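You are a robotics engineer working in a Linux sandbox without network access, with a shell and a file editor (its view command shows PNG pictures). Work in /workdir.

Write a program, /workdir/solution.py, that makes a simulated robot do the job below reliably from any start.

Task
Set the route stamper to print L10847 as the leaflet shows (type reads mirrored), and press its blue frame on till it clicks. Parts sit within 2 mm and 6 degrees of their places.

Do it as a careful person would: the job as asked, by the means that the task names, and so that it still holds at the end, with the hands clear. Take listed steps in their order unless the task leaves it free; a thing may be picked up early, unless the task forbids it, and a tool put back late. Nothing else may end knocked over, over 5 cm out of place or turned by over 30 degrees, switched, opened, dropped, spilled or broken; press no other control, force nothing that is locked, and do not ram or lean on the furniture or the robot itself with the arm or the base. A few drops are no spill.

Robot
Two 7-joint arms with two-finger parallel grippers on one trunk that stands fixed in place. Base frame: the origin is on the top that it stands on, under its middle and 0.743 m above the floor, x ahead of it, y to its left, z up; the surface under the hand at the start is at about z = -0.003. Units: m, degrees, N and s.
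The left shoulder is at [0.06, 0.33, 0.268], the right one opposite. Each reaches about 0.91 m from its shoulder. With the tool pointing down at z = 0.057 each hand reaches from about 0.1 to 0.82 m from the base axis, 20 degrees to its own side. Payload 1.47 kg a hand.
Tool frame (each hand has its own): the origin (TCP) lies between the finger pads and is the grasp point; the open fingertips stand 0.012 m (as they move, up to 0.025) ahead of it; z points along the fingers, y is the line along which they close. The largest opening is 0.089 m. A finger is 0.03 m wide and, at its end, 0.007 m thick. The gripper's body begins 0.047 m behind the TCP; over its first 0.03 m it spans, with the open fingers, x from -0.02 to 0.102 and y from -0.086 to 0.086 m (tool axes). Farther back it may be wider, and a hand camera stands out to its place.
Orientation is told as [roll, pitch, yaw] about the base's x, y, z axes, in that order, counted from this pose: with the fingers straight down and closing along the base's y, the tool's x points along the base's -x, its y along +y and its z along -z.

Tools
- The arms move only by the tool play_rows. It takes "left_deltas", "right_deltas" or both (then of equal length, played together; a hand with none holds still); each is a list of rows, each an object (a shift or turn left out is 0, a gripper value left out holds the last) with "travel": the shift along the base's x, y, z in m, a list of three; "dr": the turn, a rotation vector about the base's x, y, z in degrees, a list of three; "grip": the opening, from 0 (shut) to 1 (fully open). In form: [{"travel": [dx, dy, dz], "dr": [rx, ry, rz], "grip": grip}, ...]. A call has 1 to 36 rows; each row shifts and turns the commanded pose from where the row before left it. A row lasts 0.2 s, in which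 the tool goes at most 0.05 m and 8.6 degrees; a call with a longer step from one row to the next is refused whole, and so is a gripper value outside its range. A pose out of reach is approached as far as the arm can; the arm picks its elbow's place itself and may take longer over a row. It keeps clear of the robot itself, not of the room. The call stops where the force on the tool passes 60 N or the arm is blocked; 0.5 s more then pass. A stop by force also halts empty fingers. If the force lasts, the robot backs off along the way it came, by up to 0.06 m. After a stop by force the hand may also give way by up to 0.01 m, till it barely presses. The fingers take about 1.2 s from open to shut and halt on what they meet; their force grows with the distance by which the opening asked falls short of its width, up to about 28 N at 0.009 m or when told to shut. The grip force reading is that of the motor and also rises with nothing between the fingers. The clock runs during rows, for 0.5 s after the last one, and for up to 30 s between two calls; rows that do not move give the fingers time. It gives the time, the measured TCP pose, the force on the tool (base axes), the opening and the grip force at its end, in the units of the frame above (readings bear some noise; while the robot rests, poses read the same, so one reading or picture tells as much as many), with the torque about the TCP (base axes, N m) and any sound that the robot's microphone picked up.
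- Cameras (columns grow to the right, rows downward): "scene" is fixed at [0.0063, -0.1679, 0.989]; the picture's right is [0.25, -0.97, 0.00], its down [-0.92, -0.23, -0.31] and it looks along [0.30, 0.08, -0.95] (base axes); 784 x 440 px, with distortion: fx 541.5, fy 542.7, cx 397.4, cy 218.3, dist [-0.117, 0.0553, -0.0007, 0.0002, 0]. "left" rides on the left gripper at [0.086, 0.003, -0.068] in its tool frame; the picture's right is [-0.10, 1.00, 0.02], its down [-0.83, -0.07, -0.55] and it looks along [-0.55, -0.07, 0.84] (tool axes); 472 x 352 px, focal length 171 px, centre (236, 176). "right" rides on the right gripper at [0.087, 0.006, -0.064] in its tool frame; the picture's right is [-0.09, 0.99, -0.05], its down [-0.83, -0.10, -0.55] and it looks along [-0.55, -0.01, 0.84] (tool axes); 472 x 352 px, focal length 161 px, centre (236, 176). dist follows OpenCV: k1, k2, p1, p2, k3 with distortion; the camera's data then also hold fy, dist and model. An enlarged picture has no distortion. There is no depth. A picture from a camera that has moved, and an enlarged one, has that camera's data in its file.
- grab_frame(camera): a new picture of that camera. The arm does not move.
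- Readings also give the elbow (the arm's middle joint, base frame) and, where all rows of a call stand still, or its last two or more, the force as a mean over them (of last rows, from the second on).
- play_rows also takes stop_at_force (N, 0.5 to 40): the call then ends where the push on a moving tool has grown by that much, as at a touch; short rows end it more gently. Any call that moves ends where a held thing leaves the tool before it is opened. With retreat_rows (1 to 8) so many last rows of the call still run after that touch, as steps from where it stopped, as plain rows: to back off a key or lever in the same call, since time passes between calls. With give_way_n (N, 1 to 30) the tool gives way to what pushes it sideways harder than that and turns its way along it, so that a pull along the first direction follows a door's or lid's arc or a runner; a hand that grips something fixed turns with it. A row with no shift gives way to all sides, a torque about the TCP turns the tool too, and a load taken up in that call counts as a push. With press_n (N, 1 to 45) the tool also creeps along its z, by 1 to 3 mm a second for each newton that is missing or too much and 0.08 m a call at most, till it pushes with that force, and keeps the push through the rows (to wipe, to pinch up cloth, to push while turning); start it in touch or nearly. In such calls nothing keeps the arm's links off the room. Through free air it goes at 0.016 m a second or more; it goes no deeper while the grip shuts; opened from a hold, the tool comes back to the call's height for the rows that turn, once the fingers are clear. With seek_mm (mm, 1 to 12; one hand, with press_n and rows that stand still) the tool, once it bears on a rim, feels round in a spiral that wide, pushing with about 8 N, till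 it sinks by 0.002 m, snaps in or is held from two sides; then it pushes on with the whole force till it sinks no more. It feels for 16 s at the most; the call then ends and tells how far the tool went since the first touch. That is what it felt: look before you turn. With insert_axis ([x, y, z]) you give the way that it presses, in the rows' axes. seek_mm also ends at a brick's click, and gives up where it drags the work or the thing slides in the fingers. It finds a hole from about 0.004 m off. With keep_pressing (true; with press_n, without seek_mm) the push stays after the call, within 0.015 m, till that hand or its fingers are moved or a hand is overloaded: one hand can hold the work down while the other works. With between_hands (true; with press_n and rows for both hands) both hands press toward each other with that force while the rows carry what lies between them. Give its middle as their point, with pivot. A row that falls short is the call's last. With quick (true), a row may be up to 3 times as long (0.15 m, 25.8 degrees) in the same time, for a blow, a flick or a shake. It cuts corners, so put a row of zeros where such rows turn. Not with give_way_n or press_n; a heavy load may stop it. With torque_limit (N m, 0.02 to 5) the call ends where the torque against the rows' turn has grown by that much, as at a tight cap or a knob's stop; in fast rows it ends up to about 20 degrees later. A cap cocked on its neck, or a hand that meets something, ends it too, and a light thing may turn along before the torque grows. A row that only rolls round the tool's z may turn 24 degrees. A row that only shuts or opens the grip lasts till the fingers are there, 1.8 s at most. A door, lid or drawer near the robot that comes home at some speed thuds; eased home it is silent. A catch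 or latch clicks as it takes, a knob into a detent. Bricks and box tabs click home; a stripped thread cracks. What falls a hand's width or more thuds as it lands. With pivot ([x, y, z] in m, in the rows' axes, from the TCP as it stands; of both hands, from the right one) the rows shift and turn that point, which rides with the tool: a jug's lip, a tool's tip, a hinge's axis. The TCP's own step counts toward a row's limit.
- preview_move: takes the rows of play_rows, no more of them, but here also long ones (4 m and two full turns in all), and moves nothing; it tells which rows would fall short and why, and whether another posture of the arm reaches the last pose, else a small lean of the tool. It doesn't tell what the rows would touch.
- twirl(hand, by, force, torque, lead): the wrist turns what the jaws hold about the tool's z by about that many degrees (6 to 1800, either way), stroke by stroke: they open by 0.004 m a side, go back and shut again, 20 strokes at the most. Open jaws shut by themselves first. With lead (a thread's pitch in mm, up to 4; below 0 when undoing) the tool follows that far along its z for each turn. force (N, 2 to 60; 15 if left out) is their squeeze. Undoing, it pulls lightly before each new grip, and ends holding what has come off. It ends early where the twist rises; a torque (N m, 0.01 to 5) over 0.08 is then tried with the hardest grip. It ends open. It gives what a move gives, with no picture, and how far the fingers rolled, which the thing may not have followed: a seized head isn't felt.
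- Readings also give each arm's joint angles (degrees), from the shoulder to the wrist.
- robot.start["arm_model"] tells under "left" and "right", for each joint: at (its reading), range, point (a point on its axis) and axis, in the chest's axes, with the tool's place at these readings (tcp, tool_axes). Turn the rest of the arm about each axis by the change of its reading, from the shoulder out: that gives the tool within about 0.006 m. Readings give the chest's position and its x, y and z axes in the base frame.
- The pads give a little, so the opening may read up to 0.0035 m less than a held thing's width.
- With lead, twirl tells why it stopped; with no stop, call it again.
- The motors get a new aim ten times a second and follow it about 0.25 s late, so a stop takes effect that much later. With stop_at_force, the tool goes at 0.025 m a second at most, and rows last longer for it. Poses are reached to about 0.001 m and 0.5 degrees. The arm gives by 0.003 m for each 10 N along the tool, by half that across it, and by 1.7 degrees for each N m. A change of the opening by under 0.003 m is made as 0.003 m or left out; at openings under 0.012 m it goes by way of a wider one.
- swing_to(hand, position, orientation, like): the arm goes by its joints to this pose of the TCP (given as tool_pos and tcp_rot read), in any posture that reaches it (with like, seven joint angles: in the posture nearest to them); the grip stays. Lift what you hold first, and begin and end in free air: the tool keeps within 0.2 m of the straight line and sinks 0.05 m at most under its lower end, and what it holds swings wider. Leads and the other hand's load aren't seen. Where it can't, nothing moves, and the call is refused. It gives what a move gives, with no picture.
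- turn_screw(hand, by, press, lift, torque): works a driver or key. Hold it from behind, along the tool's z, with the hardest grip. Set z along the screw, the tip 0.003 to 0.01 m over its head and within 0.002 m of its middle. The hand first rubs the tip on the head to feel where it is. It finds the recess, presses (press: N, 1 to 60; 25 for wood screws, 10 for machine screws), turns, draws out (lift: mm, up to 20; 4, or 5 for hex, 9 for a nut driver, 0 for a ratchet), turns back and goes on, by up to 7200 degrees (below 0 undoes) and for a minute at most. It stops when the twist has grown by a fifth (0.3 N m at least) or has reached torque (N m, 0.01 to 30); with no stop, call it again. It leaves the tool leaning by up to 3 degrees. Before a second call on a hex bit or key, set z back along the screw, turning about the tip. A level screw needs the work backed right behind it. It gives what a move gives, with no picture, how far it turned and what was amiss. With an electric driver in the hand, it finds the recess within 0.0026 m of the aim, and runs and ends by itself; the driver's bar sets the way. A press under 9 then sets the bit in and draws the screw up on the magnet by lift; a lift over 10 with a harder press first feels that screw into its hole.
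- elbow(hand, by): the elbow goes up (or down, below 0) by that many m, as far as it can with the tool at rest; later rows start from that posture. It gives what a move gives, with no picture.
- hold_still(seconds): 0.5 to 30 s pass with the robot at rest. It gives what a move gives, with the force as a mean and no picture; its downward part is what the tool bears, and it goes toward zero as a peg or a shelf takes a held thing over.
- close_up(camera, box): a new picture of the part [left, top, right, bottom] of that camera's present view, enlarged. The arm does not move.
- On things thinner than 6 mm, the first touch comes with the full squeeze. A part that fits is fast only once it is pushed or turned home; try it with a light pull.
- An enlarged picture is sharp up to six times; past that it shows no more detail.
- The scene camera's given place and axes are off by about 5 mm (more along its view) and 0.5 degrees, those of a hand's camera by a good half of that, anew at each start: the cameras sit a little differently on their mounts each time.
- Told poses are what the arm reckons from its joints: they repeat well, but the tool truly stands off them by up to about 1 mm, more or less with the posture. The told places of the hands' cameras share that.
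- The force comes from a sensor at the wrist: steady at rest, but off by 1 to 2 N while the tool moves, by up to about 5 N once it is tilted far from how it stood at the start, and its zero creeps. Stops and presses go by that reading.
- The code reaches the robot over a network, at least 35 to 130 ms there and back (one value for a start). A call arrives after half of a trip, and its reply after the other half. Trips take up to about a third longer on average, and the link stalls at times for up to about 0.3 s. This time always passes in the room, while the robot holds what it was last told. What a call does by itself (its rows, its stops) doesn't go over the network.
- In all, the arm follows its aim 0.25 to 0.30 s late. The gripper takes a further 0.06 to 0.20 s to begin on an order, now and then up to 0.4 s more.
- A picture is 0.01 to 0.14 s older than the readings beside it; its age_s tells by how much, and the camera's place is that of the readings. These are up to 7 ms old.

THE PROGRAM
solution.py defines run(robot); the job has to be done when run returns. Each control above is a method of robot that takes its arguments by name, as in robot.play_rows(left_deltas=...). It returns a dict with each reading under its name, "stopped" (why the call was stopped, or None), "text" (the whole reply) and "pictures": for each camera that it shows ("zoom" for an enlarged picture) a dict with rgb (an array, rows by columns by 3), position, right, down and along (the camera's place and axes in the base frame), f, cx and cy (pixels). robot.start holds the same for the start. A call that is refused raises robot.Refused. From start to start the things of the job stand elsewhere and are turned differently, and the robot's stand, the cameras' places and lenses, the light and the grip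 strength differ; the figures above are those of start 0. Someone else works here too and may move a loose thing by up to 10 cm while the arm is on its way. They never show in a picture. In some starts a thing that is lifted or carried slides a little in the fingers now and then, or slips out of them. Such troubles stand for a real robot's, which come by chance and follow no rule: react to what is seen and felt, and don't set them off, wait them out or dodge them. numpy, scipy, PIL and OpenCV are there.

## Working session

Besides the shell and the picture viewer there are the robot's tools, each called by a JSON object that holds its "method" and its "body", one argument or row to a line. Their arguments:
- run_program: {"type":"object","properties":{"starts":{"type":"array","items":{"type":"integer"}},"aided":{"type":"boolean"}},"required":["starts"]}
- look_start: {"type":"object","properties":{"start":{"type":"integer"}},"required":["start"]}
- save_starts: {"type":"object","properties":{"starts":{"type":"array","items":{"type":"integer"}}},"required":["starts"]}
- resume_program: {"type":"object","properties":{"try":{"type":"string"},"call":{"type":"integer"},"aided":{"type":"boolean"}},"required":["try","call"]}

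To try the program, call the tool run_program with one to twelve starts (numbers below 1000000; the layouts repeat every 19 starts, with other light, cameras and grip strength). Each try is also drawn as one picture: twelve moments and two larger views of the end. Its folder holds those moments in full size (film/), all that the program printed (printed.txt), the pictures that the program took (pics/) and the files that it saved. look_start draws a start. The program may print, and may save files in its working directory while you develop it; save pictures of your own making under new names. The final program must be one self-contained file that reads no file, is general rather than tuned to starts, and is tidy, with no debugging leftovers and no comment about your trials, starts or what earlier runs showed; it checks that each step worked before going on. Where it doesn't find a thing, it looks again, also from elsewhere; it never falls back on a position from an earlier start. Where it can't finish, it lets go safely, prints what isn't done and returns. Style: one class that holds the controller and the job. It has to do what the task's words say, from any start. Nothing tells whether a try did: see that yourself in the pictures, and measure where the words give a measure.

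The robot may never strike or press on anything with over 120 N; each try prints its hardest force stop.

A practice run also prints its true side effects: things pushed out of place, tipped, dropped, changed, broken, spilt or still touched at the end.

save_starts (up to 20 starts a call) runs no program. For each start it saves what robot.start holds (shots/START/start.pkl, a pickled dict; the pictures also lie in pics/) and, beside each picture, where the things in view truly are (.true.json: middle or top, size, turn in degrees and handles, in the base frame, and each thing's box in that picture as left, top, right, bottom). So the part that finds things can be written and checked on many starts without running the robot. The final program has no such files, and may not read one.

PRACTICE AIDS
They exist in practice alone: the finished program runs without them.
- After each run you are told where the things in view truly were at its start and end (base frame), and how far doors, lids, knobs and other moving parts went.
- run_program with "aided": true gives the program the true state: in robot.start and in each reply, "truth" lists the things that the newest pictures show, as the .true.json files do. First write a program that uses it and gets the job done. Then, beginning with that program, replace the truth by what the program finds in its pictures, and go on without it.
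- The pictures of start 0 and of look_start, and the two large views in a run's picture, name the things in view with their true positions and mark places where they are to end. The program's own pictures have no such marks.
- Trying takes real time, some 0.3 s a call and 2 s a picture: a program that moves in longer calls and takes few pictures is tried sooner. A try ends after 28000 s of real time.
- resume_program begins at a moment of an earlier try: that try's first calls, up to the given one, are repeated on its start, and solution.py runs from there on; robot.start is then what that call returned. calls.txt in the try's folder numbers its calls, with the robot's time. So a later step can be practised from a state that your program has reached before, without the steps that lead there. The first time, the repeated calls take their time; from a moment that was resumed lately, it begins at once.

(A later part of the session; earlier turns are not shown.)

```bash
cd /workdir && ls -R src dev | head -50 && wc -l src/*.py
```

```text
dev:
base.py
blockM.pkl
dbg.py
kin.py
m_block.py
m_body.py
m_fing.py
m_fing2.py
m_frame.py
m_glyph.py
m_glyph2.py
meas.py
mont.py
t_survey.py

src:
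a_shapes.py
b_vision.py
c_arm.py
d_job.py
  272 src/a_shapes.py
  263 src/b_vision.py
   59 src/c_arm.py
  414 src/d_job.py
 1008 total
```

```bash
cd /workdir && cat src/a_shapes.py
```

```text
"""Sets the route stamper to print L10847 and presses its frame on till it clicks.

Each part is found by fitting its edges to enlarged pictures of the hand cameras.
Lengths are in mm and angles in degrees. A pose is a 4x4 matrix, in the base frame
unless said otherwise.
"""
from functools import lru_cache
from itertools import product
from types import SimpleNamespace as Record

import cv2
import numpy as np
from numpy.linalg import inv, norm
from scipy.spatial.transform import Rotation

CODE = "L10847"
HANDS = ("left", "right")

# Proportions of the parts. Their common scale is measured on the body.
LENGTH, WIDTH, BODY_HEIGHT = 172.0, 52.0, 37.7
PITCH, POCKET, PIN_X = 22.5, (20.4, 35.5), 77.0
FRAME_HEIGHT, WINDOW, HOLE = 8.8, (134.7, 27.5), 3.45
THICKNESS, FOOT, HEAD = 19.0, 34.0, 24.9
FOOT_TOP, HEAD_TOP, TYPE_TOP = 13.3, 27.75, 30.4

# The blue drawings on the leaflet, seen from above: (x, y, length, depth), and their height.
LEAFLET_MARKS = ((-150, 33, 87, 45), (-24, 37, 134, 60), (126, 32, 134, 50))
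LEAFLET_MARK_HEIGHT = 64.0

# Colour contrasts, as weights on the logarithms of red, green and blue.
PLAIN, RED, BLUE, DARK = (0, 0, 0), (1, -1.3, 0.3), (-1, 0, 1), (-0.33, -0.33, -0.33)

UP = np.array([0.0, 0.0, 1.0])
TOOL_DOWN = np.diag([-1.0, 1.0, -1.0, 1.0])


# ---------------------------------------------------------------- poses

def pose(axes=np.eye(3), origin=(0, 0, 0)):
    T = np.eye(4)
    T[:3, :3], T[:3, 3] = axes, origin
    return T


def shift(x=0.0, y=0.0, z=0.0):
    return pose(origin=(x, y, z))


def turn(x=0.0, y=0.0, z=0.0):
    return pose(cv2.Rodrigues(np.radians([x, y, z]))[0])


def nudged(T, step):
    """T shifted by step[:3] and turned about its own origin by step[3:6], in outer axes."""
    return pose(turn(*step[3:6])[:3, :3] @ T[:3, :3], T[:3, 3] + step[:3])


def apply(T, points):
    return np.asarray(points) @ T[:3, :3].T + T[:3, 3]


def unit(v):
    return v / np.maximum(norm(v, axis=-1, keepdims=True), 1e-9)


def dot(a, b):
    return (a * b).sum(-1)


def turn_between(A, B):
    return Rotation.from_matrix(B[:3, :3] @ A[:3, :3].T).as_rotvec(degrees=True)


def tilt(T):
    return np.degrees(np.arccos(np.clip(T[2, 2], -1, 1)))


def heading(v):
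    return np.degrees(np.arctan2(v[1], v[0]))


def wrapped(angle):
    return (angle + 180) % 360 - 180


def levelled(T):
    """T turned by the shortest way till its z points up."""
    return nudged(T, np.r_[0, 0, 0, unit(np.cross(T[:3, 2], UP)) * tilt(T)])


def tool_pose(position, yaw, pitch=0.0):
    return shift(*position) @ turn(z=yaw) @ turn(y=pitch) @ TOOL_DOWN


# ---------------------------------------------------------------- shapes

def rectangle(length, width, x=0.0, y=0.0):
    return np.array([(-1, -1), (1, -1), (1, 1), (-1, 1)]) * (length / 2, width / 2) + (x, y)


def arc(x, y, rx, ry, start, end, count):
    angles = np.radians(np.linspace(start, end, count))
    return np.c_[x + rx * np.cos(angles), y + ry * np.sin(angles)]


def ellipse(x, y, rx, ry, count=16):
    return arc(x, y, rx, ry, 0, 360, count + 1)[:-1]


# The mirrored faces of the type, spares included: the outline, then its holes.
GLYPHS = {
    "L": [[(6.15, 9.95), (2.3, 9.95), (2.3, -6.15), (-6.15, -6.15), (-6.15, -9.95), (6.15, -9.95)]],
    "1": [rectangle(3.8, 19.9)],
    "0": [ellipse(0, 0, 6.2, 10.0, 24), ellipse(0, 0, 2.45, 6.15)],
    "8": [np.r_[arc(0, 4.2, 6.1, 5.8, -42, 222, 15)[:-1], arc(0, -3.95, 6.45, 6.05, 135, 405, 15)[:-1]],
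          ellipse(0, 4.2, 2.2, 2.0, 12), ellipse(0, -3.95, 2.55, 2.2, 12)],
    "4": [[(-4.8, 10), (-4.8, -0.1), (-6.85, -0.1), (-6.85, -3.9), (-4.8, -3.9), (-4.8, -9.95),
           (-1, -9.95), (-1, -3.9), (6.85, -3.9), (6.85, -1.85), (-2.9, 10)],
          [(-1, -0.1), (1.3, -0.1), (-1, 2.7)]],
    "7": [[(-6.65, 9.95), (2.1, -10), (5.55, -8.5), (-0.85, 6.15), (6.65, 6.15), (6.65, 9.95)]],
    "6": [[(-1.8, 9.9), (-4.1, 7.1), (-0.6, 4.2), (1.1, 1.9), (-2.4, 1.7), (-5.2, -0.5), (-6.2, -4.1),
           (-5.1, -7.3), (-2.6, -9.5), (-0.2, -9.9), (3.3, -9), (5.9, -5.3), (6.2, -2.8), (5.1, 2.4),
           (3.4, 5.2), (1, 7.9)], ellipse(0, -3.9, 2.3, 2.2, 10)],
    "3": [[(0.8, 10), (-2.6, 9.2), (-4.8, 6.6), (-5.1, 3.4), (-3.7, 0.6), (-5.1, -1.4), (-5.4, -4),
           (-4.4, -7.3), (-1.8, -9.5), (1.1, -10), (5.4, -8.7), (5.4, -4.4), (1.4, -6.1), (-0.6, -5.8),
           (-1.5, -3.8), (-0.3, -1.9), (2.3, -1.6), (2.3, 2), (-0.5, 2.8), (-1.1, 4.4), (1, 6.1),
           (4.9, 5), (4.9, 9)]],
    "H": [[(-7.4, 10), (-7.4, -10), (-3.9, -10), (-3.9, -1.9), (3.9, -1.9), (3.9, -10), (7.4, -10),
           (7.4, 10), (3.9, 10), (3.9, 1.9), (-3.9, 1.9), (-3.9, 10)]],
}
RASTER = 6  # cells per mm in the map of a prism's cross-section


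def prism(rings, z0, z1, edges="", tone=PLAIN, bevel=0.0):
    """An outline with holes, drawn out along z. edges: those to fit (top, bottom, vertical)."""
    return Record(rings=[np.array(ring, float) for ring in rings], z0=z0, z1=z1,
                  edges=edges, tone=tone, bevel=bevel)


def box(x0, x1, y0, y1, z0, z1):
    return prism([rectangle(x1 - x0, abs(y1 - y0), (x0 + x1) / 2, (y0 + y1) / 2)], z0, z1)


def edge_samples(part, spacing):
    """Rows of: point, direction, the normals of both faces, tone and bevel."""
    def fractions(length):
        count = max(1, int(length / spacing))
        return (np.arange(count) + 1) / (count + 1)

    rows, look = [], (*part.tone, part.bevel)
    for ring in part.rings:
        sides = np.roll(ring, -1, 0) - ring
        along = np.c_[unit(sides), np.zeros(len(ring))]
        out = np.cross(along, UP)
        for i, corner in enumerate(ring):
            for key, z, face in (("t", part.z1, UP), ("b", part.z0, -UP)):
                if key in part.edges:
                    rows += [(*corner + u * sides[i], z, *along[i], *out[i], *face, *look)
                             for u in fractions(norm(sides[i]))]
            if "v" in part.edges and out[i] @ out[i - 1] < 0.5 and along[i - 1] @ out[i] > 0:
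                rows += [(*corner, part.z0 + u * (part.z1 - part.z0), *UP, *out[i], *out[i - 1], *look)
                         for u in fractions(part.z1 - part.z0)]
    return rows


def make_shape(parts, scale=1.0, spacing=1.5):
    """Joins prisms: edge samples for fitting, and a wire of points for clearance tests."""
    samples, wire = [], []
    for part in parts:
        part.rings = [scale * (ring if (cv2.contourArea(np.float32(ring), True) > 0) == (i == 0)
                               else ring[::-1]) for i, ring in enumerate(part.rings)]
        part.z0, part.z1 = scale * part.z0, scale * part.z1
        part.low = np.r_[part.rings[0].min(0), part.z0]
        part.high = np.r_[part.rings[0].max(0), part.z1]
        size = part.high - part.low
        part.section = None
        if sum(map(len, part.rings)) > 4:
            section = np.zeros(np.int32(size[1::-1] * RASTER) + 2, np.uint8)
            cv2.fillPoly(section, [np.int32((ring - part.low[:2]) * RASTER) for ring in part.rings], 1)
            part.section = cv2.erode(section, np.ones((5, 5), np.uint8)) > 0
        samples += edge_samples(part, spacing)
        for axis, a, b in product(range(3), (0, 1), (0, 1)):
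            wire += [part.low + size * np.roll((u, a, b), axis)
                     for u in np.linspace(0, 1, int(np.clip(size[axis] / 3, 2, 20)))]
    wire = np.array(wire)
    middle = (wire.min(0) + wire.max(0)) / 2
    return Record(parts=parts, samples=np.array(samples), wire=wire, middle=middle,
                  radius=norm(wire - middle, axis=1).max())


def part_shapes(scale):
    """Origins: the middle of the body's top, and of the frame's and each block's underside."""
    outline = rectangle(LENGTH, WIDTH)
    pockets = [rectangle(*POCKET, (i - 2.5) * PITCH) for i in range(6)]
    holes = [ellipse(x, 0, HOLE, HOLE) for x in (-PIN_X, PIN_X)]
    shapes = {
        "body": make_shape([prism([outline], -FOOT_TOP, 0, "tbv", DARK, 0.6),
                            prism([outline], -BODY_HEIGHT, -FOOT_TOP, "bv", DARK, 1.5),
                            prism([outline] + pockets, -1, 0, "t", PLAIN, 0.5)], scale, 2.5),
        "frame": make_shape([prism([outline, rectangle(*WINDOW)] + holes, 0, FRAME_HEIGHT,
                                   "tbv", BLUE, 0.6)], scale, 2.5)}
    for name, rings in GLYPHS.items():
        shapes[name] = make_shape([
            prism(rings, HEAD_TOP, TYPE_TOP, "tbv", RED),
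            prism([rectangle(THICKNESS, HEAD)], FOOT_TOP, HEAD_TOP, "tv", PLAIN, 0.6),
            prism([rectangle(THICKNESS, FOOT)], 0, FOOT_TOP, "tbv", PLAIN, 0.6)], scale)
    return shapes


def tip_reach(opening):
    """How far the fingertips stand ahead of the TCP; the fingers swing on 55 mm links."""
    return np.sqrt(55.0 ** 2 - (opening / 2 - 9.15) ** 2) - 30.5


@lru_cache(maxsize=None)
def hand_shape(opening, whole=True):
    """The hand in tool axes; not whole, it is only what stands before the hand's own camera."""
    tip, half = tip_reach(opening), opening / 2
    parts = [box(-28, 28, -52, 52, -80, -47), box(-62, 45, -52, 52, -280, -80)]
    for side in (-1, 1):
        parts += [box(-15, 15, side * half, side * (half + 7.4), tip - 40, tip),
                  box(-8, 8, side * (half + 7.4), side * (half + 13), tip - 40, tip - 6),
                  box(-16, 16, side * half, side * (half + 20), tip - 52, tip - 38),
                  box(-16, 16, side * min(half, 12), side * (half + 43), tip - 80, tip - 50)]
    if whole:
        parts.append(box(45, 114, -24, 24, -110, -46))
    return make_shape(parts)


def finger_shape():
    """A fingertip in detail: x across it, y along it from its end, z outward from the pad."""
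    def plate(half, start, end):
        corner = arc(half - 3, end - 3, 3, 3, 0, 90, 5)
        return [np.r_[[(-half, start), (half, start)], corner, corner[::-1] * (-1, 1)]]

    shape = make_shape([prism(plate(14.66, -33, -0.3), 0.1, 2.1, "b", DARK),
                        prism(plate(15.0, -13, 0), 2.1, 7.5, "t", DARK),
                        prism([rectangle(2, 2, 13.13, -1.88)], 2.6, 7.0, "v", DARK)], spacing=0.8)
    shape.samples = shape.samples[shape.samples[:, 7] > -0.9]
    return shape


def finger_poses(opening):
    return [turn(z=yaw) @ shift(0, -opening / 2, tip_reach(opening)) @ turn(x=90) for yaw in (0, 180)]


def hidden_by(shape, T, points, eye):
    """Which points the shape at T hides from the eye."""
    points, eye = apply(inv(T), points), apply(inv(T), eye)
    rays = eye - points + 1e-9
    hidden = np.zeros(len(points), bool)
    near = np.flatnonzero(norm(np.cross(shape.middle - points, unit(rays)), axis=1) < shape.radius)
    points, rays = points[near], rays[near]
    for part in shape.parts if len(near) else ():
        a, b = (part.low + 0.2 - points) / rays, (part.high - 0.2 - points) / rays
        enter, leave = np.minimum(a, b).max(1).clip(0), np.maximum(a, b).min(1).clip(None, 1)
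        hit = np.flatnonzero(leave > enter)
        if part.section is not None and len(hit):
            depths = np.linspace(enter[hit], leave[hit], 12)[..., None]
            cells = np.int32((points[hit] + depths * rays[hit] - part.low) * RASTER)
            hit = hit[part.section[cells[..., 1], cells[..., 0]].any(0)]
        hidden[near[hit]] = True
    return hidden


def distance_to(shape, T, points):
    """The least distance of the points from the boxes round the shape's parts; below 0 inside."""
    points = apply(inv(T), points)
    beyond = np.array([np.maximum(part.low - points, points - part.high) for part in shape.parts])
    return (norm(beyond.clip(0), axis=2) + beyond.max(2).clip(None, 0)).min()
```

```bash
cd /workdir && cat src/b_vision.py src/c_arm.py
```

```text
# ---------------------------------------------------------------- pictures

def project(view, points):
    """Pixels of points given in the camera's axes."""
    return points[..., :2] / np.maximum(points[..., 2:], 1e-3) * view.f + view.centre


def pixels_of(view, points):
    return project(view, apply(inv(view.pose), points))


def rays_of(view, pixels):
    flat = (np.atleast_2d(pixels) - view.centre) / view.f
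    return unit(np.c_[flat, np.ones(len(flat))]) @ view.pose[:3, :3].T


def point_at_height(view, pixel, z):
    ray = rays_of(view, pixel)[0]
    return view.pose[:3, 3] + ray * (z - view.pose[2, 3]) / min(ray[2], -1e-3)


def pixels_per_mm(view, point):
    return view.f / max(apply(inv(view.pose), point)[2], 20.0)


def in_picture(view, pixels, margin=3):
    return ((pixels > margin) & (pixels < view.size - 1 - margin)).all(-1)


def in_sight(view, points, screens=(), margin=3):
    """Which points lie in the picture, hidden neither by the hand nor by a (shape, pose) screen."""
    seen = in_picture(view, pixels_of(view, points), margin)
    for shape, T in [view.hand, *screens]:
        seen[seen] = ~hidden_by(shape, T, points[seen], view.pose[:3, 3])
    return seen


def sample(image, pixels):
    pixels = np.float32(pixels.clip(-1e4, 1e4))
    return cv2.remap(image, pixels[..., 0], pixels[..., 1], cv2.INTER_LINEAR,
                     borderMode=cv2.BORDER_REPLICATE)


def ramp(value, low, high):
    return np.clip((value - low) / (high - low), 0, 1)


def shade(rgb, tone):
    return np.log(rgb + 4) @ np.float32(tone)


def blueness(rgb):
    return ramp(shade(rgb, BLUE), 0.2, 0.5)


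def darkness(rgb):
    """The pictures are scaled so that the table reads about 100."""
    return ramp(rgb.mean(-1), 75, 50) * (1 - blueness(rgb))


MAP_CELL = 3.0
MAP_GRID = np.stack(np.meshgrid(np.arange(-60, 720, MAP_CELL), np.arange(-640, 580, MAP_CELL)), -1)


def top_view(view, z):
    """The picture laid onto the level z, and which cells of that map it shows."""
    points = np.dstack([MAP_GRID, np.full(MAP_GRID.shape[:2], z)])
    seen = in_sight(view, points.reshape(-1, 3)).reshape(points.shape[:2])
    return sample(view.image, pixels_of(view, points)), seen


def match_outline(views, feature, z, rings, yaws):
    """Poses on the level z where the outline is filled by the feature, the best ones first."""
    maps = [top_view(view, z) for view in views]
    evidence = np.float32(sum((feature(rgb) - 0.3) * seen for rgb, seen in maps)
                          / np.maximum(sum(seen.astype(int) for _, seen in maps), 1))
    half = int(norm(np.vstack(rings), axis=1).max() / MAP_CELL) + 10
    scores = []
    for yaw in yaws:
        inside = np.zeros((2 * half + 1,) * 2, np.float32)
        cv2.fillPoly(inside, [np.int32(np.round(ring @ turn(z=yaw)[:2, :2].T / MAP_CELL + half))
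                              for ring in rings], 1)
        around = cv2.dilate(inside, cv2.getStructuringElement(cv2.MORPH_ELLIPSE, (15, 15))) - inside
        scores.append(cv2.filter2D(evidence, -1, inside / inside.sum() - around / around.sum(),
                                   borderType=cv2.BORDER_CONSTANT))
    best, which, found = np.max(scores, 0), np.argmax(scores, 0), []
    while len(found) < 3 and best.max() > 0.2:
        cell = np.unravel_index(best.argmax(), best.shape)
        found.append(shift(*MAP_GRID[cell], z) @ turn(z=yaws[which[cell]]))
        best[norm(MAP_GRID - MAP_GRID[cell], axis=2) < 70] = 0
    return found


# ---------------------------------------------------------------- fitting edges

def visible_edges(view, shape, T, screens):
    """The shape's edge points that the view shows, with their outward pixel normals and tones."""
    point, along, face_a, face_b, tone, bevel = np.split(shape.samples, [3, 6, 9, 12, 15], axis=1)
    sight = unit(apply(inv(T), view.pose[:3, 3]) - point)
    facing_a, facing_b = dot(sight, face_a), dot(sight, face_b)
    outline = facing_a * facing_b < 0
    keep = outline | (~tone.any(1) & (np.minimum(facing_a, facing_b) > 0.15))
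    keep[keep] = in_sight(view, apply(T, point[keep]), [(shape, T), *screens])
    corner = face_a + face_b
    out = unit(np.cross(along, sight))
    out *= np.sign(dot(out, corner))[:, None]
    point = (point + bevel * (np.where(outline[:, None], out, unit(corner)) - corner))[keep]
    pixel, ahead, beside = (pixels_of(view, apply(T, point + 0.1 * step))
                            for step in (0, along[keep], out[keep]))
    normal = unit(ahead - pixel)[:, ::-1] * (1, -1)
    return point, pixel, normal * np.sign(dot(normal, beside - pixel))[:, None], tone[keep]


def find_edges(view, pixel, normal, tone, reach):
    """Along each normal: the offset of the likeliest edge within reach, and how sure it is."""
    stride = max(0.5, reach / 25)
    steps = np.arange(-np.ceil(reach / stride) - 4, np.ceil(reach / stride) + 5) * stride
    line = pixel[:, None] + steps[:, None] * normal[:, None]
    tangent = (normal[:, ::-1] * (1, -1))[:, None]
    profile = np.mean([sample(view.image, line + k * tangent) for k in (-3, -1.5, 0, 1.5, 3)], 0)
    slope = norm(profile[:, 4:-2] - profile[:, 2:-4], axis=2)
    before, here, after = slope[:, :-2], slope[:, 1:-1], slope[:, 2:]
    contrast = dot(np.log(profile[:, :-8] + 4) - np.log(profile[:, 8:] + 4), tone[:, None])
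    strength = here * ((here >= before) & (here >= after))
    strength *= np.where(tone.any(1)[:, None], ramp(contrast, 0.05, 0.3), 1)
    best = np.arange(len(pixel)), np.argmax(strength * np.exp(-(steps[4:-4] / reach) ** 2), 1)
    bend = np.minimum(before[best] - 2 * here[best] + after[best], -1e-6)
    offset = steps[4:-4][best[1]] + stride * np.clip((before[best] - after[best]) / (2 * bend), -1, 1)
    return offset, ramp(strength[best], view.noise, 3 * view.noise)


def fit(sightings, spread, reaches):
    """Finds the parameters x (about 0 +- spread) that lay the shapes' edges onto the pictures'.

    A sighting is (view, shape, place, screens), where place(x) is the shape's pose as that view
    sees it. Edges are sought within each of the reaches (mm) in turn. Gives x and the shares of
    the coloured edges and of all edges that are matched.
    """
    spread = np.array(spread, float)
    x = np.zeros(len(spread))
    for reach in reaches:
        rows = []
        for view, shape, place, screens in sightings:
            T = place(x)
            point, pixel, normal, tone = visible_edges(view, shape, T, screens)
            if len(point) < 8:
                continue
            density = pixels_per_mm(view, apply(T, point.mean(0)))
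            offset, sure = find_edges(view, pixel, normal, tone, max(2.0, reach * density))
            slopes = [dot(pixels_of(view, apply(place(x + step), point)) - pixel, normal) / 1e-3
                      for step in 1e-3 * np.eye(len(x))]
            tolerance = max(0.7, 0.4 * reach * density)
            rows.append(np.c_[offset / tolerance, sure, tone.any(1), np.transpose(slopes) / tolerance])
        if not rows:
            return x, 0.0, 0.0
        rows = np.vstack(rows)
        offset, sure, coloured, slopes = rows[:, 0], rows[:, 1], rows[:, 2], rows[:, 3:]
        step = np.zeros(len(x))
        for softness in (9, 4, 2, 1, 1, 1):
            weight = sure * (1 + coloured) / (1 + (offset - slopes @ step) ** 2 / softness) ** 2
            step = np.linalg.solve(slopes.T @ (slopes * weight[:, None]) + np.diag(spread ** -2),
                                   slopes.T @ (weight * offset) - x / spread ** 2)
        x = x + step
    matched = ramp(sure, 0, 0.3) * ramp(np.abs(offset - slopes @ step), 1.5, 0.5)
    return x, matched @ coloured / max(coloured.sum(), 15), matched.mean()


def fit_pose(views, shape, guess, spread, reaches, screens=()):
    """Refines a pose. The spread is that of shifts and turns along the shape's own axes."""
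    def place(x):
        return guess @ shift(*(shape.middle + x[:3])) @ turn(*x[3:]) @ shift(*-shape.middle)

    x, coloured, matched = fit([(view, shape, place, screens) for view in views], spread, reaches)
    return Record(pose=place(x), coloured=coloured, matched=matched,
                  good=coloured > 0.7 and matched > 0.5)


# ---------------------------------------------------------------- reading the type

RADII = np.linspace(0.1, 2.0, 14)
ANGLES = np.arange(72) * 5.0
POLAR = RADII[:, None, None] * np.c_[np.cos(np.radians(ANGLES)), np.sin(np.radians(ANGLES))]


def red_blobs(view):
    """The patches of a picture that have the colour of the type."""
    red = shade(cv2.GaussianBlur(view.image, (0, 0), 0.6), RED)
    count, labels, stats, centres = cv2.connectedComponentsWithStats(np.uint8(red > 0.33))
    blobs = []
    for i in range(1, count):
        left, top, width, height, area = stats[i]
        if area >= 8 and red[labels == i].max() > 0.45:
            corners = np.array([(left, top), (left + width, top + height)])
            blobs.append(Record(mask=labels == i, centre=centres[i], area=area,
                                whole=in_picture(view, corners, 1).all()))
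    return blobs


def silhouette(part, to_pixels, size):
    mask = np.zeros(size[::-1], np.uint8)
    for z in np.linspace(part.z0, part.z1, 6):
        cv2.fillPoly(mask, [np.int32(16 * to_pixels(np.c_[ring, np.full(len(ring), z)]).clip(-1e4, 1e4))
                            for ring in part.rings], 1, shift=4)
    return mask > 0


def signature(mask, points, to_pixels):
    """A patch's middle, its radius, and the spectrum of its rings round that middle."""
    middle = points.mean(0)
    radius = np.sqrt(points.var(0).sum())
    soft = cv2.GaussianBlur(np.float32(mask), (0, 0), 0.05 * np.sqrt(mask.sum()))
    rings = sample(soft, to_pixels(middle + radius * POLAR)) * np.sqrt(RADII)[:, None]
    return middle, radius, np.fft.rfft(rings / norm(rings))


def facing(direction):
    """Axes whose z is the direction."""
    x = unit(np.cross((0.01, 1, 0), direction))
    return np.c_[x, np.cross(direction, x), direction]


def glyph_gallery(shapes):
    """How each glyph looks from all round."""
    rows = []
    for name, slant in product(GLYPHS, range(0, 73, 12)):
        count = max(1, round(26 * np.sin(np.radians(slant))))
        for azimuth in np.arange(count) * 360 / count:
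            axes = facing(-(turn(z=azimuth) @ turn(y=slant))[:3, 2]).T
            part = shapes[name].parts[0]
            mask = silhouette(part, lambda p: (p - part.z1 * UP) @ axes[:2].T * 5 + 80, (160, 160))
            middle, radius, spectrum = signature(mask, np.argwhere(mask)[:, ::-1], lambda p: p)
            centre = part.z1 * UP + (middle - 80) / 5 @ axes[:2]
            rows.append((name, axes, centre, radius / 5, spectrum))
    return Record(**dict(zip(("name", "axes", "centre", "radius", "spectrum"), map(np.array, zip(*rows)))))


def guess_blocks(view, blob, gallery, table):
    """The likeliest (name, pose) of the block whose glyph the blob is."""
    eye, axes = view.pose[:3, 3], facing(rays_of(view, blob.centre)[0])
    rays = rays_of(view, np.argwhere(blob.mask)[:, ::-1]) @ axes
    middle, radius, spectrum = signature(blob.mask, rays[:, :2] / rays[:, 2:],
                                         lambda p: pixels_of(view, eye + p @ axes[:, :2].T + axes[:, 2]))
    score = np.fft.irfft((spectrum * gallery.spectrum.conj()).sum(1))
    places = eye + (gallery.radius / radius)[:, None] * (axes @ np.r_[middle, 1])
    score -= 0.1 * ramp(np.abs(places[:, 2] - table - 35), 35 + 0.05 * (eye[2] - table), 130)[:, None]
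    rolls = np.array([axes @ turn(z=angle)[:3, :3] for angle in ANGLES])
    stance = np.digitize(gallery.axes[:, :, 2] @ rolls[:, 2].T, np.cos(np.radians([9, 22, 38, 75])))
    score -= np.array([0, 0.008, 0.015, 0.03, 0.015])[stance]
    guesses = []
    for name, kind in product(GLYPHS, range(5)):
        own = np.where((gallery.name == name)[:, None] & (stance == kind), score, 0)
        i, k = np.unravel_index(own.argmax(), own.shape)
        if own[i, k] > max(0.8, score.max() - 0.04):
            T = pose(rolls[k] @ gallery.axes[i], places[i])
            guesses.append((own[i, k], name, (T if kind else levelled(T)) @ shift(*-gallery.centre[i])))
    return [guess[1:] for guess in sorted(guesses, key=lambda guess: -guess[0])[:6]]


def overlap(view, shape, T, blob):
    mask = silhouette(shape.parts[0], lambda p: pixels_of(view, apply(T, p)), view.size)
    return (mask & blob.mask).sum() / (mask | blob.mask).sum()


# ---------------------------------------------------------------- the arms' kinematics

def make_arm(model, chest):
    axes = unit(np.array(model["axis"], float))
    return Record(at=np.radians(model["at"]), limits=np.radians(model["range"]), axes=axes,
                  points=1000 * (np.array(model["point"]) + chest), sense=np.sign(axes[0, 2]),
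                  tool=pose(np.transpose(model["tool_axes"]), 1000 * (np.array(model["tcp"]) + chest)))


def forward(arm, joints):
    """For rows of joint angles (radians): the tool's poses, and each joint's point and axis."""
    T = np.tile(np.eye(4), (len(joints), 1, 1))
    points, axes = [], []
    for point, axis, angle in zip(arm.points, arm.axes, (joints - arm.at).T):
        points.append(T[:, :3, :3] @ point + T[:, :3, 3])
        axes.append(T[:, :3, :3] @ axis)
        T[:, :3, :3] = T[:, :3, :3] @ Rotation.from_rotvec(angle[:, None] * axis).as_matrix()
        T[:, :3, 3] = points[-1] - T[:, :3, :3] @ point
    return T @ arm.tool, np.stack(points, 1), np.stack(axes, 1)


def inverse(arm, goal, seeds):
    """Joint angles for the goal from each seed, its third joint kept, and their room to the limits."""
    joints = np.array(seeds, float)
    for _ in range(25):
        T, points, axes = forward(arm, joints)
        twist = Rotation.from_matrix(goal[:3, :3] @ T[:, :3, :3].transpose(0, 2, 1)).as_rotvec()
        error = np.c_[goal[:3, 3] - T[:, :3, 3], 300 * twist]
        slopes = np.concatenate([np.cross(axes, T[:, None, :3, 3] - points), 300 * axes], 2)
        slopes[:, 2] = 0
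        damped = slopes.transpose(0, 2, 1) @ slopes + 10 * np.eye(6)
        step = (slopes @ np.linalg.solve(damped, error[..., None]))[..., 0]
        joints += step / np.maximum(1, np.abs(step).max(1, keepdims=True) / 0.4)
    joints = (joints + 3.1) % (2 * np.pi) - 3.1
    room = np.minimum(joints - arm.limits[:, 0], arm.limits[:, 1] - joints).min(1)
    return joints, np.where(norm(error, axis=1) < 0.5, room, -1)


def postures(arm, goal, above=None):
    """(cost, joint angles), cheapest first, for the goal or for a pose above it that leads there."""
    azimuth = arm.sense * np.radians(heading(apply(goal, (0, 0, -250)) - arm.points[0]))
    seeds = np.array([(azimuth - swivel, 0.1, swivel, 2.2, roll, bend, 0)
                      for swivel in np.radians([0, 20, -20, 45, -45, 75, -75])
                      for roll, bend in ((0, 0.8), (3, -0.8), (1.5, 0.5), (-1.5, 0.5))])
    axes = forward(arm, seeds)[0][:, :3, :3]
    seeds[:, 6] = arm.sense * np.arctan2(axes[:, :, 1] @ goal[:3, 0], axes[:, :, 0] @ goal[:3, 0])
    joints, room = inverse(arm, goal, seeds)
    if above is not None:
        joints, room_above = inverse(arm, above, joints)
        room = np.minimum(room, room_above)
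    points = forward(arm, joints)[1]
    elbow, wrist = points[:, 3], points[:, 5]
    outward = np.maximum(np.abs(elbow[:, 1]), np.abs(wrist[:, 1])) - max(abs(goal[1, 3]), 350)
    cost = (0.7 * np.abs(joints[:, 2]) + 0.4 * np.abs(joints[:, 4]) + 8 * (0.3 - room).clip(0)
            + 0.1 * np.abs(joints[:, 6]) + outward.clip(0) / 30)
    fine = (room > 0.04) & (elbow[:, 2] > 250) & (wrist[:, 2] > 140)
    return [(cost[i], joints[i]) for i in np.unique(cost.round(2), return_index=True)[1] if fine[i]]
```

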